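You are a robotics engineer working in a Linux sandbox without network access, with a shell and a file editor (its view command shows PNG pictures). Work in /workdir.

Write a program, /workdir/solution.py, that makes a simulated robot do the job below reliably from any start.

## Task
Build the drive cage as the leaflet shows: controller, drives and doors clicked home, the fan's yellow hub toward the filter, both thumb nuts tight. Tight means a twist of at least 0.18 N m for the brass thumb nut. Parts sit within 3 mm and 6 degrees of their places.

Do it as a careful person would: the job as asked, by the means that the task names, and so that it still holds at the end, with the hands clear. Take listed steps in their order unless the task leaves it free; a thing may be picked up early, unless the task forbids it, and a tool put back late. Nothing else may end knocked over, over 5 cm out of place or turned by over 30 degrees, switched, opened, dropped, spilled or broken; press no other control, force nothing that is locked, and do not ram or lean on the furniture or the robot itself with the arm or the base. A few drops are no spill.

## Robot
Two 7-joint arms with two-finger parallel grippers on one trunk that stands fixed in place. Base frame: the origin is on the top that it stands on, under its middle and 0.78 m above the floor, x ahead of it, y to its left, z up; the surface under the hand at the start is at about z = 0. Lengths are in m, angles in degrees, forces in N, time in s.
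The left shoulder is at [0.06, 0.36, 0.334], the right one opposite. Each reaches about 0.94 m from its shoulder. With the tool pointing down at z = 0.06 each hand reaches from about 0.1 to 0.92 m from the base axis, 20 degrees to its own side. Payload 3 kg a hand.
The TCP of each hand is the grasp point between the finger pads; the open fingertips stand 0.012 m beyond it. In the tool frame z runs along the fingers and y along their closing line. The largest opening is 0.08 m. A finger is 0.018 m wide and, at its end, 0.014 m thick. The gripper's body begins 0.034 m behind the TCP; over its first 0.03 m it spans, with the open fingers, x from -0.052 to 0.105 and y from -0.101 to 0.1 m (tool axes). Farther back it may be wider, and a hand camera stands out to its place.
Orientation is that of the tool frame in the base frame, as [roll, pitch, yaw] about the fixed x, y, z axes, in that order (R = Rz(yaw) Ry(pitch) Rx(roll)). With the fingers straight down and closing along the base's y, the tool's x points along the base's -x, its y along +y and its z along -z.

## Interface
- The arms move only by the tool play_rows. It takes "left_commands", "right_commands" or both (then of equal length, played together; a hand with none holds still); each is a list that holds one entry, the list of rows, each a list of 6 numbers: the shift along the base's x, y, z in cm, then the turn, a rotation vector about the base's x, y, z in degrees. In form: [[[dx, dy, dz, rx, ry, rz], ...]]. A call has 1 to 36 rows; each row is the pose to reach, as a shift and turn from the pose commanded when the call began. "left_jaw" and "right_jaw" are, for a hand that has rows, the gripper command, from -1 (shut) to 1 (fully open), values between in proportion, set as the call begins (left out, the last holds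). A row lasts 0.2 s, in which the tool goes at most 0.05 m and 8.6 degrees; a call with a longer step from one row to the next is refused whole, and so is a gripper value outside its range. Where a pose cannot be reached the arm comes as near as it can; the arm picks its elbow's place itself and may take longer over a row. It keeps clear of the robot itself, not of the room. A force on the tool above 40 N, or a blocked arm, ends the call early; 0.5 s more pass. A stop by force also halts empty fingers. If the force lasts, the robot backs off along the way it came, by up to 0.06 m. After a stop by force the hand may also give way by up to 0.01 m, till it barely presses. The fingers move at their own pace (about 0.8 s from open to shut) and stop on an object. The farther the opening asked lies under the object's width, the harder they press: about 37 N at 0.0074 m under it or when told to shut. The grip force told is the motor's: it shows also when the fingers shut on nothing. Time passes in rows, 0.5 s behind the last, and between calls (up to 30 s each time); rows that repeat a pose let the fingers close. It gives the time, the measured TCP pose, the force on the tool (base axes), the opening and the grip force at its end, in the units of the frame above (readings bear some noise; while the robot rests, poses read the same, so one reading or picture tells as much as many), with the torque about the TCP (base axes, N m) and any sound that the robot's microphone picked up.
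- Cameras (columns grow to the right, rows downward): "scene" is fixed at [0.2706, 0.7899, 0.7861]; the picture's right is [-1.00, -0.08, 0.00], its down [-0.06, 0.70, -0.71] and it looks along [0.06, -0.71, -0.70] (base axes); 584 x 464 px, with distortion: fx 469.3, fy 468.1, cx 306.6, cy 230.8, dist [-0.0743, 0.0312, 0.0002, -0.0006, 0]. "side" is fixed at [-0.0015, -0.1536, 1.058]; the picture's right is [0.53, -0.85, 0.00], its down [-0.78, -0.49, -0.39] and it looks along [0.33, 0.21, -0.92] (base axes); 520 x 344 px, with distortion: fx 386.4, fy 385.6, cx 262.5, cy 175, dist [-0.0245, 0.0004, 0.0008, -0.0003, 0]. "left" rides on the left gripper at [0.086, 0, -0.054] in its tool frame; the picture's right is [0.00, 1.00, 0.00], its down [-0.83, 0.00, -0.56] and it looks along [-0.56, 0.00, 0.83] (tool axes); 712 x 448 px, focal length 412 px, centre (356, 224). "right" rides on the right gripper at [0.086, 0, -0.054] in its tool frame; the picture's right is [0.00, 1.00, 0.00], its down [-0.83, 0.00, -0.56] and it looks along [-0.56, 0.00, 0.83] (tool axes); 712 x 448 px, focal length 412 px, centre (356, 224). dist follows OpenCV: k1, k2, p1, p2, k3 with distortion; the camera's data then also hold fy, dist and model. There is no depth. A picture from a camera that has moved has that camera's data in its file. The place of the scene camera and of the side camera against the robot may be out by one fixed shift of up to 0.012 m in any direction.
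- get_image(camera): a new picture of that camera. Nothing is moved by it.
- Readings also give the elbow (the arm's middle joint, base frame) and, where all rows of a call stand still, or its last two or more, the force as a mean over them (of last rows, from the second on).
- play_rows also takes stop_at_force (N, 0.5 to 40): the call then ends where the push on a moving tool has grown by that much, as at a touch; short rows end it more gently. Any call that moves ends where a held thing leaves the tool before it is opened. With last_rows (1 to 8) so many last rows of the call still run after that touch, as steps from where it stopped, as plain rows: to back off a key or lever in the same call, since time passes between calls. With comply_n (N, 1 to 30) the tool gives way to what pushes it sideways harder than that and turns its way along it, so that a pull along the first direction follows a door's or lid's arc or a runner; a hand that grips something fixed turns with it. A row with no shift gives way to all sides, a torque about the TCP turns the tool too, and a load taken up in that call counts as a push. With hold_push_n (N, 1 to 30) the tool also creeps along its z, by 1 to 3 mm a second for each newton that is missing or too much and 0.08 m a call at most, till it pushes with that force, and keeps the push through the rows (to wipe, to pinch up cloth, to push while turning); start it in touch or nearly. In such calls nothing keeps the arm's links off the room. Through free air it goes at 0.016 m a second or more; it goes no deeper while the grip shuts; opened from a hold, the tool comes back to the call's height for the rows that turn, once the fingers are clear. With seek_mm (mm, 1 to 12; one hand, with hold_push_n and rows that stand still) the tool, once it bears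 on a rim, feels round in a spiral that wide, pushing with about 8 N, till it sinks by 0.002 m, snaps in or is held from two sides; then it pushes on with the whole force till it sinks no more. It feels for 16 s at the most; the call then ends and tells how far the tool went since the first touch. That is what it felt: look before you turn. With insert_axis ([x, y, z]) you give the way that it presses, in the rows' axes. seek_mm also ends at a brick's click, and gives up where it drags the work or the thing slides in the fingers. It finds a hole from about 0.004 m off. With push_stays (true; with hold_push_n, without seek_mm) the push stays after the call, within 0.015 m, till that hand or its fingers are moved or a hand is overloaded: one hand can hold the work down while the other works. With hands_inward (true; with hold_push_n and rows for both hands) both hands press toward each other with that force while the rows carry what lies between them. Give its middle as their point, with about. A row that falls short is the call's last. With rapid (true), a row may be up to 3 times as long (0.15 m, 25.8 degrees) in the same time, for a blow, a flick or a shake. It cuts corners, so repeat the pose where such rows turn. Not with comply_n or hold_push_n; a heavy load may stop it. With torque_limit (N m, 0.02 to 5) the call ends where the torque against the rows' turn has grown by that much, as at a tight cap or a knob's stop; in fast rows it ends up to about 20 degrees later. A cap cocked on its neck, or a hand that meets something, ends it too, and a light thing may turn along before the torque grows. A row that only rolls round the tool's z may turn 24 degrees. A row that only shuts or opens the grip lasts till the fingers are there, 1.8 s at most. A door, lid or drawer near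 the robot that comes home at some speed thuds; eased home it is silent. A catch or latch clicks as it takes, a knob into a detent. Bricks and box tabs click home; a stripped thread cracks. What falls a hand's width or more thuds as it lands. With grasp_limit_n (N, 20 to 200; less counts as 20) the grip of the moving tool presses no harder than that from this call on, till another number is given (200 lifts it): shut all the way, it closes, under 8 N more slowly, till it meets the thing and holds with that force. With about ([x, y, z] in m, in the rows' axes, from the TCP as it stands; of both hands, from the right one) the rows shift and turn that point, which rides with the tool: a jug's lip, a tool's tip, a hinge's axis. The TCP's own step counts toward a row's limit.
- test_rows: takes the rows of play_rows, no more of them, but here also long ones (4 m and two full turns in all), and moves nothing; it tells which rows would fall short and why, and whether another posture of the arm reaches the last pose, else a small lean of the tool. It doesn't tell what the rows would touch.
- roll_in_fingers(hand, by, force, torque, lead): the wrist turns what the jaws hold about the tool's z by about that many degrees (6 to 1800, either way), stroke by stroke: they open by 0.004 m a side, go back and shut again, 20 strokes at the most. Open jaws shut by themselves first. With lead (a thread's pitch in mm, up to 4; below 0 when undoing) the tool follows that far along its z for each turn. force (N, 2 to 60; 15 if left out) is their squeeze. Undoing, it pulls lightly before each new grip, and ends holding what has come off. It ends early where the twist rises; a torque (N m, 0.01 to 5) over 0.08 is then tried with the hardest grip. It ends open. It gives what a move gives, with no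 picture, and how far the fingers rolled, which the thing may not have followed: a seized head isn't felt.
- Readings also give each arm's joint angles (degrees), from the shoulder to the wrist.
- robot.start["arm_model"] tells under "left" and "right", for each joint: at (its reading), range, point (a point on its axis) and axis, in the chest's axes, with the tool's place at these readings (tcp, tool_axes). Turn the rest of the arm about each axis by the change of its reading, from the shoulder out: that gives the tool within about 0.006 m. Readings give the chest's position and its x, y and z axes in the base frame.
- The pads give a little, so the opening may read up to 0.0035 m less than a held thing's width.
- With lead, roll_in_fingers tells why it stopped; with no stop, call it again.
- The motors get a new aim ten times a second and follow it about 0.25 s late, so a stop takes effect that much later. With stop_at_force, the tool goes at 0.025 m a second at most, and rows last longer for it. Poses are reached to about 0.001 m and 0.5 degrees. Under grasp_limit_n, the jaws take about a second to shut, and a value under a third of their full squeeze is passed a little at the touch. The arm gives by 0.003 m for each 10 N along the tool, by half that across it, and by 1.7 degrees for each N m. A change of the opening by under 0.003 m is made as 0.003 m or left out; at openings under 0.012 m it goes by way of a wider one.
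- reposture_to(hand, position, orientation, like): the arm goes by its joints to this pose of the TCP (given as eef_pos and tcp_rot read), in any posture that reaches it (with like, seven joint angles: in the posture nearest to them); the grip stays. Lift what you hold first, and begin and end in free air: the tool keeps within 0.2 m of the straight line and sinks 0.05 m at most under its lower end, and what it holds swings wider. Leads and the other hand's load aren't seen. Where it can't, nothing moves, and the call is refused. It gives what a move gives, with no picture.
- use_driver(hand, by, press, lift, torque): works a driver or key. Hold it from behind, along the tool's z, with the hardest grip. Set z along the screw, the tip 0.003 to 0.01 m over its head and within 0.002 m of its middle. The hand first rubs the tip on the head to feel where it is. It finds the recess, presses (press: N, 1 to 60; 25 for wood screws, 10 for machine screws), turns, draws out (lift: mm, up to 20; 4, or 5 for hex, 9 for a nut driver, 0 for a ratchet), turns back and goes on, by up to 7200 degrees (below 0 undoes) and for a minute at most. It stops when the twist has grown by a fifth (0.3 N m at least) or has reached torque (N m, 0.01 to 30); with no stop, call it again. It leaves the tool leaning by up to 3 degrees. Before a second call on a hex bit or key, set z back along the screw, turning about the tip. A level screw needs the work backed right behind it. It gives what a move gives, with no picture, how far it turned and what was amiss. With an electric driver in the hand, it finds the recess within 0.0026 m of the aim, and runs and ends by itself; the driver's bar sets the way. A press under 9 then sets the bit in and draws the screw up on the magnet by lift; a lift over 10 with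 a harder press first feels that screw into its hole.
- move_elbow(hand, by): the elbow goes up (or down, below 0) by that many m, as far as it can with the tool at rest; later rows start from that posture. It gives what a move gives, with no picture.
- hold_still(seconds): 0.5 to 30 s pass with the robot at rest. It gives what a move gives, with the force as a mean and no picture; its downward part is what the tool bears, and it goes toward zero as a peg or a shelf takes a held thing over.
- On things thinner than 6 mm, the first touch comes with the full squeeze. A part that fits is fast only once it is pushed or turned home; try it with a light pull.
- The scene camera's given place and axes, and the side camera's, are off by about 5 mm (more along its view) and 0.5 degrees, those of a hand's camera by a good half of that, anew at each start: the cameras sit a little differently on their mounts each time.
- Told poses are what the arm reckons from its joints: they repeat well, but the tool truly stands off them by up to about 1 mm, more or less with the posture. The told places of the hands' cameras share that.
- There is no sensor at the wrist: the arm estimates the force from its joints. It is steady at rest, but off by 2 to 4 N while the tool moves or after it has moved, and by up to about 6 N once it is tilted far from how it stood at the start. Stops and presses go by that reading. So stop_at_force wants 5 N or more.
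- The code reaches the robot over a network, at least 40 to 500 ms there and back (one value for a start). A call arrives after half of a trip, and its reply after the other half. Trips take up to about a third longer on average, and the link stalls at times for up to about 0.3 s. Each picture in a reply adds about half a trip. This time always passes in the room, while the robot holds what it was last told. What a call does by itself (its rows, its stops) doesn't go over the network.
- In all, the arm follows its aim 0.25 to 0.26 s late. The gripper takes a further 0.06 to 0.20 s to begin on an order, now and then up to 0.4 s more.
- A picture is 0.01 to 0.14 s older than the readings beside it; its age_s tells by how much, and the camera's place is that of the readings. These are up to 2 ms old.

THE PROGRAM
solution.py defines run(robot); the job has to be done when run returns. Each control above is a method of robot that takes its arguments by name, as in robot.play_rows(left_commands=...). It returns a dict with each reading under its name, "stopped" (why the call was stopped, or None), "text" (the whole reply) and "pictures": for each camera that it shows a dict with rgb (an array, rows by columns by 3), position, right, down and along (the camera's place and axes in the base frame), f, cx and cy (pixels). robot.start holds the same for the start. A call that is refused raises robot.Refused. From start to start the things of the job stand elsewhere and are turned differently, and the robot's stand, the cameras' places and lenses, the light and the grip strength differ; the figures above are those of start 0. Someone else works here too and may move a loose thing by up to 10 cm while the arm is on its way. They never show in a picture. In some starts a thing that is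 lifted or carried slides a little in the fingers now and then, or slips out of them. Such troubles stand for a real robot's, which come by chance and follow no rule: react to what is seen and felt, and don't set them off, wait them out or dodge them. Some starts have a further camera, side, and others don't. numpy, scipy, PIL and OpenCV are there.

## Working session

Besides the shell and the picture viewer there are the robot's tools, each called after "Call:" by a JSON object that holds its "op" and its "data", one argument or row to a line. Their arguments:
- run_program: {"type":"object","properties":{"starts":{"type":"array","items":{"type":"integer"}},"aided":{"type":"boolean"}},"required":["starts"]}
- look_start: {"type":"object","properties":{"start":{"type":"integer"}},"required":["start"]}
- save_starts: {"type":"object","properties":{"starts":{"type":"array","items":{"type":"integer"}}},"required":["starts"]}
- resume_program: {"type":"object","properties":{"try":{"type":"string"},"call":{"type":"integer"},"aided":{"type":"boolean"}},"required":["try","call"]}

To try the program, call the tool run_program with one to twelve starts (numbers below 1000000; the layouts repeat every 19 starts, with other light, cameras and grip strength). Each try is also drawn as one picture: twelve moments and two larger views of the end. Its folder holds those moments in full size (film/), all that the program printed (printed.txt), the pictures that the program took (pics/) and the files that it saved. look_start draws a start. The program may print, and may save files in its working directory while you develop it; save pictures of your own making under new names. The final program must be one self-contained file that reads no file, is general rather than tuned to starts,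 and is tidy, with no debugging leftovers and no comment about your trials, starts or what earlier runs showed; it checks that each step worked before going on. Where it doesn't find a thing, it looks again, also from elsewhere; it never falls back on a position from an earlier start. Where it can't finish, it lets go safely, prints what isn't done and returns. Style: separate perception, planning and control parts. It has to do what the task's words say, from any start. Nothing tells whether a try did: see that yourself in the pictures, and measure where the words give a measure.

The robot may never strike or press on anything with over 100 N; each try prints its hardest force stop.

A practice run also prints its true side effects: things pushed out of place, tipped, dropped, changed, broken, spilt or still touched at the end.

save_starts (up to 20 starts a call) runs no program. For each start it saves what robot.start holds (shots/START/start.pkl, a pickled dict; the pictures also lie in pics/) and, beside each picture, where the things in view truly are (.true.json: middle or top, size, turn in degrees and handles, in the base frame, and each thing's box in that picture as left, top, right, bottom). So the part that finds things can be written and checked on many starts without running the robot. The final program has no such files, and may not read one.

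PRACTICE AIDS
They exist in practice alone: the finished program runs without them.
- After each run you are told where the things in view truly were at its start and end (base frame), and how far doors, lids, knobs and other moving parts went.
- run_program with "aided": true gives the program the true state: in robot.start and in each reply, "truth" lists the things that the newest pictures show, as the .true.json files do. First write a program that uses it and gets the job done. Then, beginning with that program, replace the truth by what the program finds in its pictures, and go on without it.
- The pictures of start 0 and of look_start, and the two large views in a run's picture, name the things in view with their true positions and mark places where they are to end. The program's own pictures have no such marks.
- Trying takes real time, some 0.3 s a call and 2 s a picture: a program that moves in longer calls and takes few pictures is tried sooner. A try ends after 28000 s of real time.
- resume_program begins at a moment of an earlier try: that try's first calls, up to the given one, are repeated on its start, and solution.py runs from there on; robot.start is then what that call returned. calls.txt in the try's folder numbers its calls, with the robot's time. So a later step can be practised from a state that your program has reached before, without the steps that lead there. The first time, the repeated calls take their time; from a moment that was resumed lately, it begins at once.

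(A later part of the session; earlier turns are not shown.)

```bash
cd /workdir && sed -n 1,300p src/k_job.py
```

```text
# --- The job.

SURVEY = ((0.36, 0.37, 5), (0.17, 0.13, -15), (0.36, 0.12, 0), (0.56, 0.15, 18))  # x, y to the arm's side, pitch
SIDES = (((-40, -70, -10, -100), (25, 10, -10)), ((40, 70, 100, 10), (25, 10, -10)),
         ((0, 20, -20, 60, -60), (-5, -20)), ((110, -110, 85, -85, 140, -140), (35, 20)))
PUSHES, DRAG_PUSH = (20.0, 27.0, 33.0), 9.0  # newtons: pushes that click a part home, and one that drags it along
ATTEMPTS = 14
PLAINLY_SEEN = 0.75  # the share of a part's edges that leaves no doubt about its pose
SEATED, CLICKED = 0.0022, 0.0035  # how far over its seat a part may be measured: as such, and once clicked or tight


class Surveyor:
    """Points the hand cameras at the table to find the parts."""

    def __init__(self, scene, vision, planner, motion):
        self.scene, self.vision, self.planner, self.motion = scene, vision, planner, motion

    def snap(self, arm):
        picture = self.motion.snap(arm)
        if arm.hand in self.vision.greys:
            picture.balance(self.vision.greys[arm.hand])
        return picture

    def look(self, target, views, arms=None, without=()):
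        """A list with the picture from the first view that an empty hand can take; empty if there is none."""
        for arm in arms or sorted(self.motion.arms, key=lambda a: -a.side * target[1]):
            ways = self.planner.viewings(arm, np.array(target), views, self.scene.solid_room(without))
            if not arm.load and self.motion.reach_any(ways):
                return [self.snap(arm)]
        return []

    def survey(self, needed):
        """Finds the cage and the parts, and calibrates the cameras."""
        scene, vision, pictures = self.scene, self.vision, []
        for arm in self.motion.arms:
            own = [picture for x, y, pitch in SURVEY for picture in self.look(
                (x, y * arm.side, 0), [(d, yaw, pitch) for yaw, d in grid((0, 20, -20), (0.5, 0.55))], [arm])]
            vision.learn_camera(arm.hand, arm.mount, own)
            pictures += own
        scans = vision.scans(pictures)
        for kind in ("cage", "leaflet"):
            vision.discover(scans, kind, 1)
        if not scene.of_kind("cage"):
            self.search("cage", (0.35, 0.0))
        scene.extent = table_extent(scans, scene.cage.pose[:2, 3], scene.extent)
        log("extent", np.array(scene.extent))  #D
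        middle = carry(scene.cage.pose, (0, 0, 0.1))
        around = [picture for arm, yaw in grid(self.motion.arms, (-75, 0, 75, 150)) for picture in self.look(
            middle, [(d, arm.side * yaw + more, 20) for more, d in grid((0, -15, 15), (0.3, 0.35))], [arm], [scene.cage])]
        vision.calibrate(around)
        pictures += around
        scans = vision.scans(pictures)
        for kind in PARTS:
            vision.discover(scans, kind, needed.count(kind))
        scene.surveyed, scene.clutter = True, clutter(scans, scene.extent, scene.solid_room())
        del scans
        for thing in scene.parts():
            vision.polish(thing, pictures)
        log_scene(self)  #D
        for thing in sorted(scene.parts(), key=lambda t: t.merit):
            if thing.merit < 0.55:
                self.inspect(thing)
        for kind in PARTS:
            for _ in range(needed.count(kind) - len(scene.of_kind(kind))):
                likely = scene.of_kind(kind) or scene.of_kind("drive" if kind in ("controller", "filter") else "bar")
                self.search(kind, (likely or [scene.cage])[0].pose[:2, 3])
        vision.find_rests(pictures)
        log_scene(self)  #D

    def close_views(self, target, without, distances=(0.28, 0.36), sides=SIDES[:2]):
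        """Pictures of a point from some sides, each given by its headings and pitches."""
        return [picture for yaws, pitches in sides for picture in self.look(
            target, [(d, yaw, pitch) for pitch, d, yaw in grid(pitches, distances, yaws)], without=without)]

    def all_round(self, target):
        """Pictures of a point from all sides that the hands get to, with the fingers out of the way."""
        for arm in self.motion.arms:
            if not arm.load:
                self.motion.set_fingers(arm, 0.08)
        return self.close_views(target, self.scene.things, sides=SIDES)

    def inspect(self, thing):
        """Looks closely at a loose thing. Where it isn't there, it is struck from the scene."""
        middle = carry(thing.pose, thing.shape.centre)
        pictures = self.close_views(middle, [thing])
        merit = pictures and self.vision.track(thing, pictures) and thing.merit
        if pictures and merit < PLAINLY_SEEN:
            pictures += self.close_views(middle, [thing], sides=SIDES[2:])
            fallen = self.vision.find_fallen(thing.kind, pictures, thing.pose, thing)
            if fallen and fallen.merit > merit + 0.1:
                thing.pose, thing.merit, thing.facing_known = fallen.pose, fallen.merit, False
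            elif not merit:
                self.scene.things.remove(thing)
        log_truth(thing)  #D
        return thing in self.scene.things

    def inspect_around(self, things):
        """Looks closely at some things and at the loose parts next to them."""
        for thing in things + self.scene.next_to(things):
            thing.inspected = True
            if not self.inspect(thing):
                self.scene.lost.append(thing)

    def settle_facing(self, thing):
        """Looks at a plate's faces to tell which way it is turned."""
        target, normal, pictures = carry(thing.pose, thing.shape.centre), heading(thing.pose), []
        for side in (180, 0):
            pictures += self.look(target, [(d, (normal + side + more + 180) % 360 - 180, pitch) for pitch, more, d in
                                           itertools.product((35, 22), (0, 25, -25, 45, -45), (0.26, 0.34))], without=[thing])
            if pictures and self.vision.faces_right_way(thing, pictures[-1:]):
                break
        else:
            if not self.inspect(thing):
                self.scene.lost.append(thing)
                raise Trouble("it isn't where it was")
            self.vision.faces_right_way(thing, pictures + self.all_round(target), surely=False)
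        thing.facing_known = True

    def cage_views(self, place):
        """Yields growing lists of pictures of a place: from where the hands are, then from more sides."""
        pictures = [self.snap(arm) for arm in self.motion.arms if not arm.load]
        yield pictures
        target = carry(self.scene.cage.pose, [*place.pose[:2, 3], RIM * MM])
        for yaws in ((-60, -90, -30), (60, 90, 30), (0, 180)):
            pictures = pictures + self.look(target, [(d, yaw, pitch) for pitch, d, yaw in grid(
                (25, 10), (0.24, 0.3), yaws)], without=self.scene.things)
            yield pictures[-3:]

    def height_over_seat(self, thing):
        """How far over its seat a part is seen. Where it isn't seen in its place at all, it counts as lost."""
        for pictures in self.cage_views(thing.place):
            rise = self.vision.rise_in_place(thing, pictures)
            if rise is not None:
                log_truth(thing)  #D
                return rise
        self.scene.lose(thing)
        raise Trouble("it isn't in its place")

    def find_again(self, lost, places):
        """Finds a lost part: in a free place that it may have fallen into, or else on the table."""
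        cage = self.scene.cage
        for place in places:
            seat = Thing(lost.kind, cage.pose @ place.pose)
            if (place.kind == lost.kind != "nut" and not self.scene.occupant(place)
                    and np.linalg.norm((seat.pose - lost.pose)[:2, 3]) < 0.04):
                seat.place = place
                if any(self.vision.rise_in_place(seat, pictures) is not None
                       for pictures in itertools.islice(self.cage_views(place), 2)):
                    self.scene.things.append(seat)
                    break
        else:
            found = self.search(lost.kind, lost.pose[:2, 3], self.scene.landing(lost))
            if gap_between(found.pose, lost.pose)[0] < 0.005:
                found.tries, found.set_down, found.hard_to_see = lost.tries, lost.set_down, True
        self.scene.lost.remove(lost)

    def search_views(self, near):
        """Yields lists of pictures of the table, from a point outward."""
        yield self.close_views((*near, 0.02), self.scene.things, (0.36, 0.44))
        (low, far), (right, left) = self.scene.extent
        spots = grid(np.linspace(max(low, 0.08), far - 0.2, 3), np.linspace(right + 0.12, left - 0.12, 4))
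        for yaws, spot in grid(((0, 30, -30), (90, -90, 60, -60)), sorted(spots, key=lambda s: np.linalg.norm(s - near))):
            yield self.look((*spot, 0.0), [(d, yaw, pitch) for pitch, d, yaw in grid(
                (5, 25, -15), (0.4, 0.5), yaws)], without=self.scene.things)

    def search(self, kind, near, guess=None):
        """Looks over the table until one more thing of a kind is found: in one of its stances, or else lying anyhow,
        at a guessed pose or wherever its tints show."""
        scene, vision, guesses, examined = self.scene, self.vision, [] if guess is None else [guess], []
        for pictures in filter(None, self.search_views(np.array(near))):
            for thing in vision.discover(vision.scans(pictures), kind, 1):
                log("found", kind, thing.merit, thing.pose)  #D
                if (kind == "cage" or len(pictures) > 1 and vision.track(thing, pictures) and thing.merit > PLAINLY_SEEN
                        or self.inspect(thing)):
                    log_truth(thing)  #D
                    return thing
            if kind != "cage" and (spot := stray_spot(kind, vision.strays(pictures), scene.extent, examined)) is not None:
                examined.append(spot)
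                guesses.append(shift(*spot))
            while guesses:
                guess = guesses.pop(0)
                close = self.all_round(guess[:3, 3])
                if close and (thing := vision.find_fallen(kind, close, guess)):
                    scene.things.append(thing)
                    log_truth(thing)  #D
                    for other in scene.next_to([thing]):
                        vision.track(other, close)
                    return thing
        raise Trouble(f"the {kind} can't be found")


class Handler:
    """Picks parts up and sets them down."""

    def __init__(self, scene, vision, planner, motion, surveyor):
        self.scene, self.vision, self.planner, self.motion, self.surveyor = scene, vision, planner, motion, surveyor
        self.last_arm = None

    def pick(self, thing, grasp, way):
        """Takes a part, following it in the hand's pictures. Returns early where it has to be planned anew."""
        arm, motion, planned = way.arm, self.motion, thing.pose
        log("pick", thing.kind, arm.hand, thing.pose, "hold", grasp.hold, grasp.opening)  #D
        thing.tries.append((arm, grasp))
        motion.set_fingers(arm, grasp.opening)
        motion.reach(way)
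        pictures, away = [], unit((way.poses[0] - way.poses[1])[:3, 3])
        trusted, thing.hard_to_see = thing.hard_to_see, False
        for back in (0.055, 0.015):
            pictures.append(self.surveyor.snap(arm))
            if not (self.vision.track(thing, pictures) or self.vision.track(thing, pictures[-1:]) or trusted):
                self.scene.lose(thing)
                raise Trouble("it isn't where it was")
            log_truth(thing)  #D
            grasp = self.planner.grasp_again(arm, thing, grasp, planned)
            if grasp is None:
                return motion.rise(arm)
            if not motion.move(arm, shift(*away * back) @ thing.pose @ grasp.hold, step=0.02, opening=grasp.opening,
                               guard=TOUCH + 3):
                raise Trouble("the hand met something")
        if not motion.move(arm, thing.pose @ grasp.hold, step=0.005, guard=TOUCH):
            raise Trouble("the fingers met something")
        motion.move(arm, arm.aim, opening=0.0)
        log(" grip", arm.gap / MM, grasp.width / MM, arm.force)  #D
        if not grasp.fits(arm.gap):
            motion.move(arm, arm.aim, opening=grasp.opening)
            raise Trouble("the fingers didn't close on it")
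        thing.pose = swivelled(thing.pose, grasp.skew, arm.tool[:3, 3])
        arm.take(thing, grasp)
        self.last_arm = arm
        if not motion.move(arm, shift(z=LIFT) @ arm.aim, step=0.005, guard=TOUCH + 6):
            self.release(arm)
            raise Trouble("it doesn't come up freely")
        thing.tries = []
        motion.move(arm, shift(*(way.poses[-1] - way.poses[1])[:2, 3]) @ raised(arm.aim, arm.gear()), step=0.03)

    def measure(self, arm, observer=None, anew=True):
        """Finds out how the held part sits in the fingers; unless `anew`, that is nearly known. Returns how well the
        pictures bear it out."""
        thing = arm.load
        pictures = [self.surveyor.snap(a) for a in (arm, observer) if a]
        sights = [self.vision.anchored(p, [thing]) if observer else self.vision.sight(p, [thing]) for p in pictures]
        fit = self.vision.held_pose(thing, arm.tool, sights, anew)
        log(" held", fit.support, fit.count, inverse(thing.pose) @ fit.pose)  #D
        if fit.support < 0.45 * anew or not arm.holds_well():
            thing.doubts += 1
            raise Trouble("it can't be made out in the fingers")
        thing.pose = fit.pose
        arm.take(thing, arm.grasp)
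        log_truth(thing)  #D
        return fit.support

    def set_down(self, arm, place):
        """Lays the held part on the table, so that it can be taken in a better way."""
        thing, motion = arm.load, self.motion
        if not arm.grasp.rough:
            self.measure(arm)
        plan = next(filter(None, (self.planner.setting_down(arm, thing, arm.grasp, place, aim) for aim in AIMS)), None)
        if plan is None:
            return self.put_away(arm)
        pose, way = plan
        log("set down", pose)  #D
        motion.reach(way)
        if not motion.move(arm, shift(z=0.015) @ way.poses[1], step=0.02, guard=TOUCH):
            thing.doubts += 1
            raise Trouble("it met something on the way down")
        motion.move(arm, way.poses[1], step=0.005, guard=TOUCH)
        self.release(arm)
        thing.pose = pose
        thing.set_down.append(pose)
        motion.move(arm, way.poses[2], step=0.02)
        if not stays(thing.kind, pose):
            self.scene.lose(thing)

    def drag(self, thing, way):
        """Presses on a part with the shut fingertips and draws it over the table."""
        arm, motion, (_, touch, moved, _) = way.arm, self.motion, way.poses
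        log("drag", thing.kind, arm.hand, touch, moved)  #D
        motion.set_fingers(arm, 0.0)
        motion.reach(way)
        self.scene.lose(thing)
        if (motion.move(arm, shift(z=0.012) @ touch, step=0.015, guard=TOUCH)
                and not motion.move(arm, shift(z=-0.008) @ touch, step=0.002, guard=TOUCH)):
            motion.wipe(arm, (moved - touch)[:2, 3], DRAG_PUSH)
            thing.pose = moved @ inverse(touch) @ thing.pose
        motion.move(arm, raised(arm.aim, arm.gear()), step=0.02)

    def put_away(self, arm):
        """Lowers what the fingers hold, however it sits in them, until it touches the table, and lets go."""
        thing, motion = arm.load, self.motion
        way = motion.reach_any(self.planner.lowerings(arm, thing))
        if way is None:
            raise Trouble("there is no room to set it down")
        log("put away", way.poses[1])  #D
        motion.move(arm, way.poses[1], step=0.005, guard=TOUCH)
        arm.load = arm.grasp = None
        self.scene.lose(thing)
        motion.move(arm, arm.aim, opening=min(0.08, arm.gap + 0.03))
        motion.move(arm, way.poses[0], step=0.02)
```

```bash
cd /workdir && sed -n 300,530p src/k_job.py
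```

```text
        motion.move(arm, way.poses[0], step=0.02)

    def release(self, arm):
        opening = arm.grasp.released()
        if not arm.holds_well():
            raise Trouble("it has slid in the fingers")
        arm.load = arm.grasp = None
        self.motion.move(arm, arm.aim, opening=opening)

    def recover(self):
        """Notes what has left the fingers, brings both hands up into free air, and gets rid of a doubtful hold."""
        for arm in self.motion.arms:
            if arm.load and arm.gap < EMPTY_GAP:
                self.scene.lose(arm.load)
                arm.load = arm.grasp = None
            if not arm.load and arm.gap > arm.opening + 2 * MM:
                self.motion.move(arm, arm.aim, opening=arm.gap + RELEASE)
            self.motion.rise(arm)
        for arm in self.motion.arms:
            if arm.load and (arm.load.doubts > 1 or not arm.holds_well()):
                self.put_away(arm)


class Job:
    """Takes the parts to their places one after the other."""

    def __init__(self, robot):
        self.scene, self.arms = Scene(), [Arm(hand, robot.start) for hand in HANDS]
        self.vision, self.planner = Vision(self.scene), Planner(self.scene, self.arms)
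        self.motion = Motion(robot, self.arms, self.planner)
        self.surveyor = Surveyor(self.scene, self.vision, self.planner, self.motion)
        self.handler = Handler(self.scene, self.vision, self.planner, self.motion, self.surveyor)
        self.places, self.done, self.clicks_before = leaflet_places(), 0, 0

    def build(self):
        if not self.scene.surveyed:
            self.surveyor.survey([place.kind for place in self.places])
        for place in self.places[self.done:]:
            self.fill(place)
            self.done += 1

    def fill(self, place):
        """Gets a part into a place and home, trying anew after each trouble."""
        for attempt in range(ATTEMPTS):
            try:
                log("=== fill", place.kind, place.pose[0, 3] / MM)  #D
                if attempt:
                    self.handler.recover()
                for _ in range(12):
                    if self.scene.occupant(place):
                        return self.seat(self.scene.occupant(place))
                    self.advance(place)
                raise Trouble("no hand gets a good hold of it")
            except Trouble as trouble:
                log("TROUBLE", trouble)  #D
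                print(f"{place.kind}: {trouble}")
        raise Trouble(f"the {place.kind} doesn't go into its place")

    def advance(self, place):
        """Takes the next step toward filling a place."""
        arm = next((arm for arm in self.arms if arm.load), None)
        loose = [thing for thing in self.scene.of_kind(place.kind) if thing.place is None]
        loose = [thing for thing in loose if not thing.boxes().clears(self.scene.cage.boxes(), 0.003)] or loose
        if arm and not arm.holds_well():
            raise Trouble("it has slid in the fingers")
        if arm and self.planner.placing(arm, place.kind, arm.grasp, place):
            self.insert(arm, place)
        elif arm:
            self.handler.set_down(arm, place)
        elif self.scene.lost:
            self.surveyor.find_again(self.scene.lost[0], self.places[self.done:])
        elif unsure := [thing for thing in loose if rivals_of(thing) and not thing.facing_known]:
            self.surveyor.settle_facing(unsure[0])
        elif plan := self.planner.next_pick(loose, place, self.handler.last_arm):
            self.handler.pick(*plan)
        elif plan := next(((t, way) for t in loose if t.inspected and (way := self.planner.dragging(t))), None):
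            self.handler.drag(*plan)
        else:
            self.surveyor.inspect_around(loose)
            raise Trouble("no hand can take it as it lies")

    def insert(self, arm, place):
        """Lines the held part up over its place, lowers it into the cage and lets go."""
        thing, motion, handler = arm.load, self.motion, self.handler
        motion.reach(way := self.planner.placing(arm, place.kind, arm.grasp, place))
        view = motion.reach_any(self.planner.observings(way, place), may_disturb=False)
        observer = view and view.arm
        log(" observer", observer and observer.tool)  #D
        seated = self.scene.cage.pose @ place.pose @ way.symmetry
        hover = shift(z=place.entry + HOVER) @ seated
        handler.measure(arm, observer)
        way = self.planner.placing(arm, place.kind, arm.grasp, place, [way.symmetry])
        if way is None or gap_between(arm.aim, way.poses[0])[1] > 15:
            return
        if not motion.move(arm, way.poses[0], guard=TOUCH + 6) or not motion.move(arm, way.poses[1], step=0.015, guard=TOUCH):
            thing.doubts += 1
            raise Trouble("it met something over the cage")
        for _ in range(3):
            if handler.measure(arm, observer, anew=False) < 0.5:
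                handler.measure(arm, observer)
            miss = np.linalg.norm(carry(thing.pose, thing.shape.corners) - carry(hover, thing.shape.corners), axis=1).max()
            log(" miss", miss / MM, inverse(hover) @ thing.pose)  #D
            rise = self.planner.lowest_rise(arm, arm.grasp, place, seated)
            if rise is None or miss > 0.02:
                return motion.rise(arm)
            motion.move(arm, hover @ arm.grasp.hold, step=0.012, guard=TOUCH)
            if miss < 2.5 * MM:
                break
        self.clicks_before = motion.clicks
        self.lower(arm, place, seated, rise)
        if place.kind == "nut":
            return self.start_nut(arm, place)
        handler.release(arm)
        thing.pose, thing.place = seated, place
        motion.move(arm, shift(z=0.02) @ arm.aim, step=0.01)
        motion.move(arm, raised(arm.aim, arm.gear()))

    def lower(self, arm, place, seated, rise):
        """Lowers the held part into its place, to a height over its seat. Where it catches, it is tried a little
        to either side; once in its mouth it gets a firmer push."""
        push, over, offsets = TOUCH, MM * place.clicks, np.array([0, -1, 1, 0]) * arm.side * MM
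        for attempt, aside in enumerate(offsets):
            home = seated @ shift(x=aside) @ arm.grasp.hold
            if attempt:
                self.motion.move(arm, shift(z=arm.tool[2, 3] - home[2, 3] + 2 * MM) @ home, step=0.005)
            self.motion.move(arm, shift(z=rise + over) @ home, step=0.005, guard=push)
            height = arm.load.pose[2, 3] - seated[2, 3]
            log(" lowered", height / MM, rise / MM, aside / MM, arm.force)  #D
            if height < rise + 2.5 * MM:
                return
            if height < place.entry - 0.7 * MM:
                push, over = PUSHES[0], 0.0 if rise > MM else -4 * MM
        arm.load.doubts += 1
        raise Trouble("it caught on the way in")

    def seat(self, thing):
        """Gets a part that is in its place all the way home; one that sticks out is to be taken out again."""
        place, felt = thing.place, np.inf
        for attempt in range(4):
            rise = self.surveyor.height_over_seat(thing)
            locked = thing.tight or place.clicks and self.motion.clicks > self.clicks_before
            at_rest = thing.kind != "nut" and (attempt > 1 or not place.clicks)
            if min(rise, felt) < (CLICKED if locked else SEATED) and rise < 2 * CLICKED and (locked or at_rest):
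                return
            if thing.kind == "nut":
                self.tighten(thing, rise)
            elif attempt < 3:
                felt = self.press(thing, rise)
        if thing.kind != "nut" and rise > 2 * CLICKED:
            thing.pose, thing.place = shift(z=rise) @ thing.pose, None
        raise Trouble("it doesn't go home")

    def press(self, thing, rise):
        """Presses on a part with the shut fingertips, harder until it clicks. Returns how far over its seat they
        felt it; infinite if they didn't."""
        motion = self.motion
        way = self.planner.pressing(thing, rise, self.handler.last_arm)
        if way is None:
            raise Trouble("no hand can press it")
        arm, (above, touch, home) = way.arm, way.poses
        motion.reach(way)
        motion.set_fingers(arm, 0.0)
        motion.move(arm, shift(z=0.006) @ touch, step=0.01, guard=TOUCH)
        for push in PUSHES if thing.place.clicks else (TOUCH,):
            motion.move(arm, shift(z=-0.016) @ home, step=0.001, guard=push)
            felt = arm.tool[2, 3] - home[2, 3]
            log(" pressed", push, felt / MM, arm.force, motion.clicks - self.clicks_before)  #D
            motion.move(arm, shift(z=0.005) @ arm.aim)
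            if motion.clicks > self.clicks_before:
                break
        motion.move(arm, shift(z=0.02) @ touch, step=0.02)
        motion.move(arm, above)
        return felt if felt > -CLICKED else np.inf

    def start_nut(self, arm, place):
        """Turns the held nut onto the thread of its stud."""
        thing, motion = arm.load, self.motion
        if not arm.holds_well():
            raise Trouble("it has left the fingers")
        arm.load = arm.grasp = None
        thing.pose, thing.place = self.scene.cage.pose @ place.pose, place
        motion.screw(arm, 540)
        motion.move(arm, shift(z=0.03) @ arm.aim, step=0.01, opening=NUT_OPENING)
        motion.move(arm, raised(arm.aim, arm.gear()))

    def tighten(self, thing, rise):
        """Runs a started nut down until its twist rises, and measures the twist again on a new grip."""
        motion = self.motion
        way = self.planner.screwing(thing, rise, self.handler.last_arm)
        if way is None:
            raise Trouble("no hand can turn it")
        arm = way.arm
        motion.reach(way)
        motion.set_fingers(arm, NUT_OPENING)
        if not motion.move(arm, way.poses[1], step=0.01, guard=TOUCH):
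            raise Trouble("the fingers met something")
        for turns in np.diff(np.r_[np.arange(0, rise / MM / NUT_LEAD + 1.4, 2.5), rise / MM / NUT_LEAD + 1.5]):
            if motion.screw(arm, 360 * turns):
                break
        thing.tight = any(motion.wrench(arm, share * NUT_TWIST) for share in (1.0, 0.9, 0.8, 0.8))
        motion.move(arm, shift(z=0.03) @ arm.aim, step=0.01)
        motion.move(arm, raised(arm.aim, arm.gear()))

    def finish(self):
        """Sets down what is still held, and takes both hands clear."""
        for _ in range(3):
            try:
                self.handler.recover()
                for arm in self.arms:
                    if arm.load:
                        self.handler.put_away(arm)
                for arm in self.arms:
                    self.motion.park(arm)
                return
            except Trouble as trouble:
                print(f"Clearing up: {trouble}")


def run(robot):
    job = Job(robot)
    log_begin(job, robot)  #D
    try:
        job.build()
        print("The drive cage is built.")
    except Trouble as trouble:
        print(f"Stopped: {trouble}")
        print("Not done:", ", ".join(place.kind for place in job.places[job.done:]))
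    job.finish()
```

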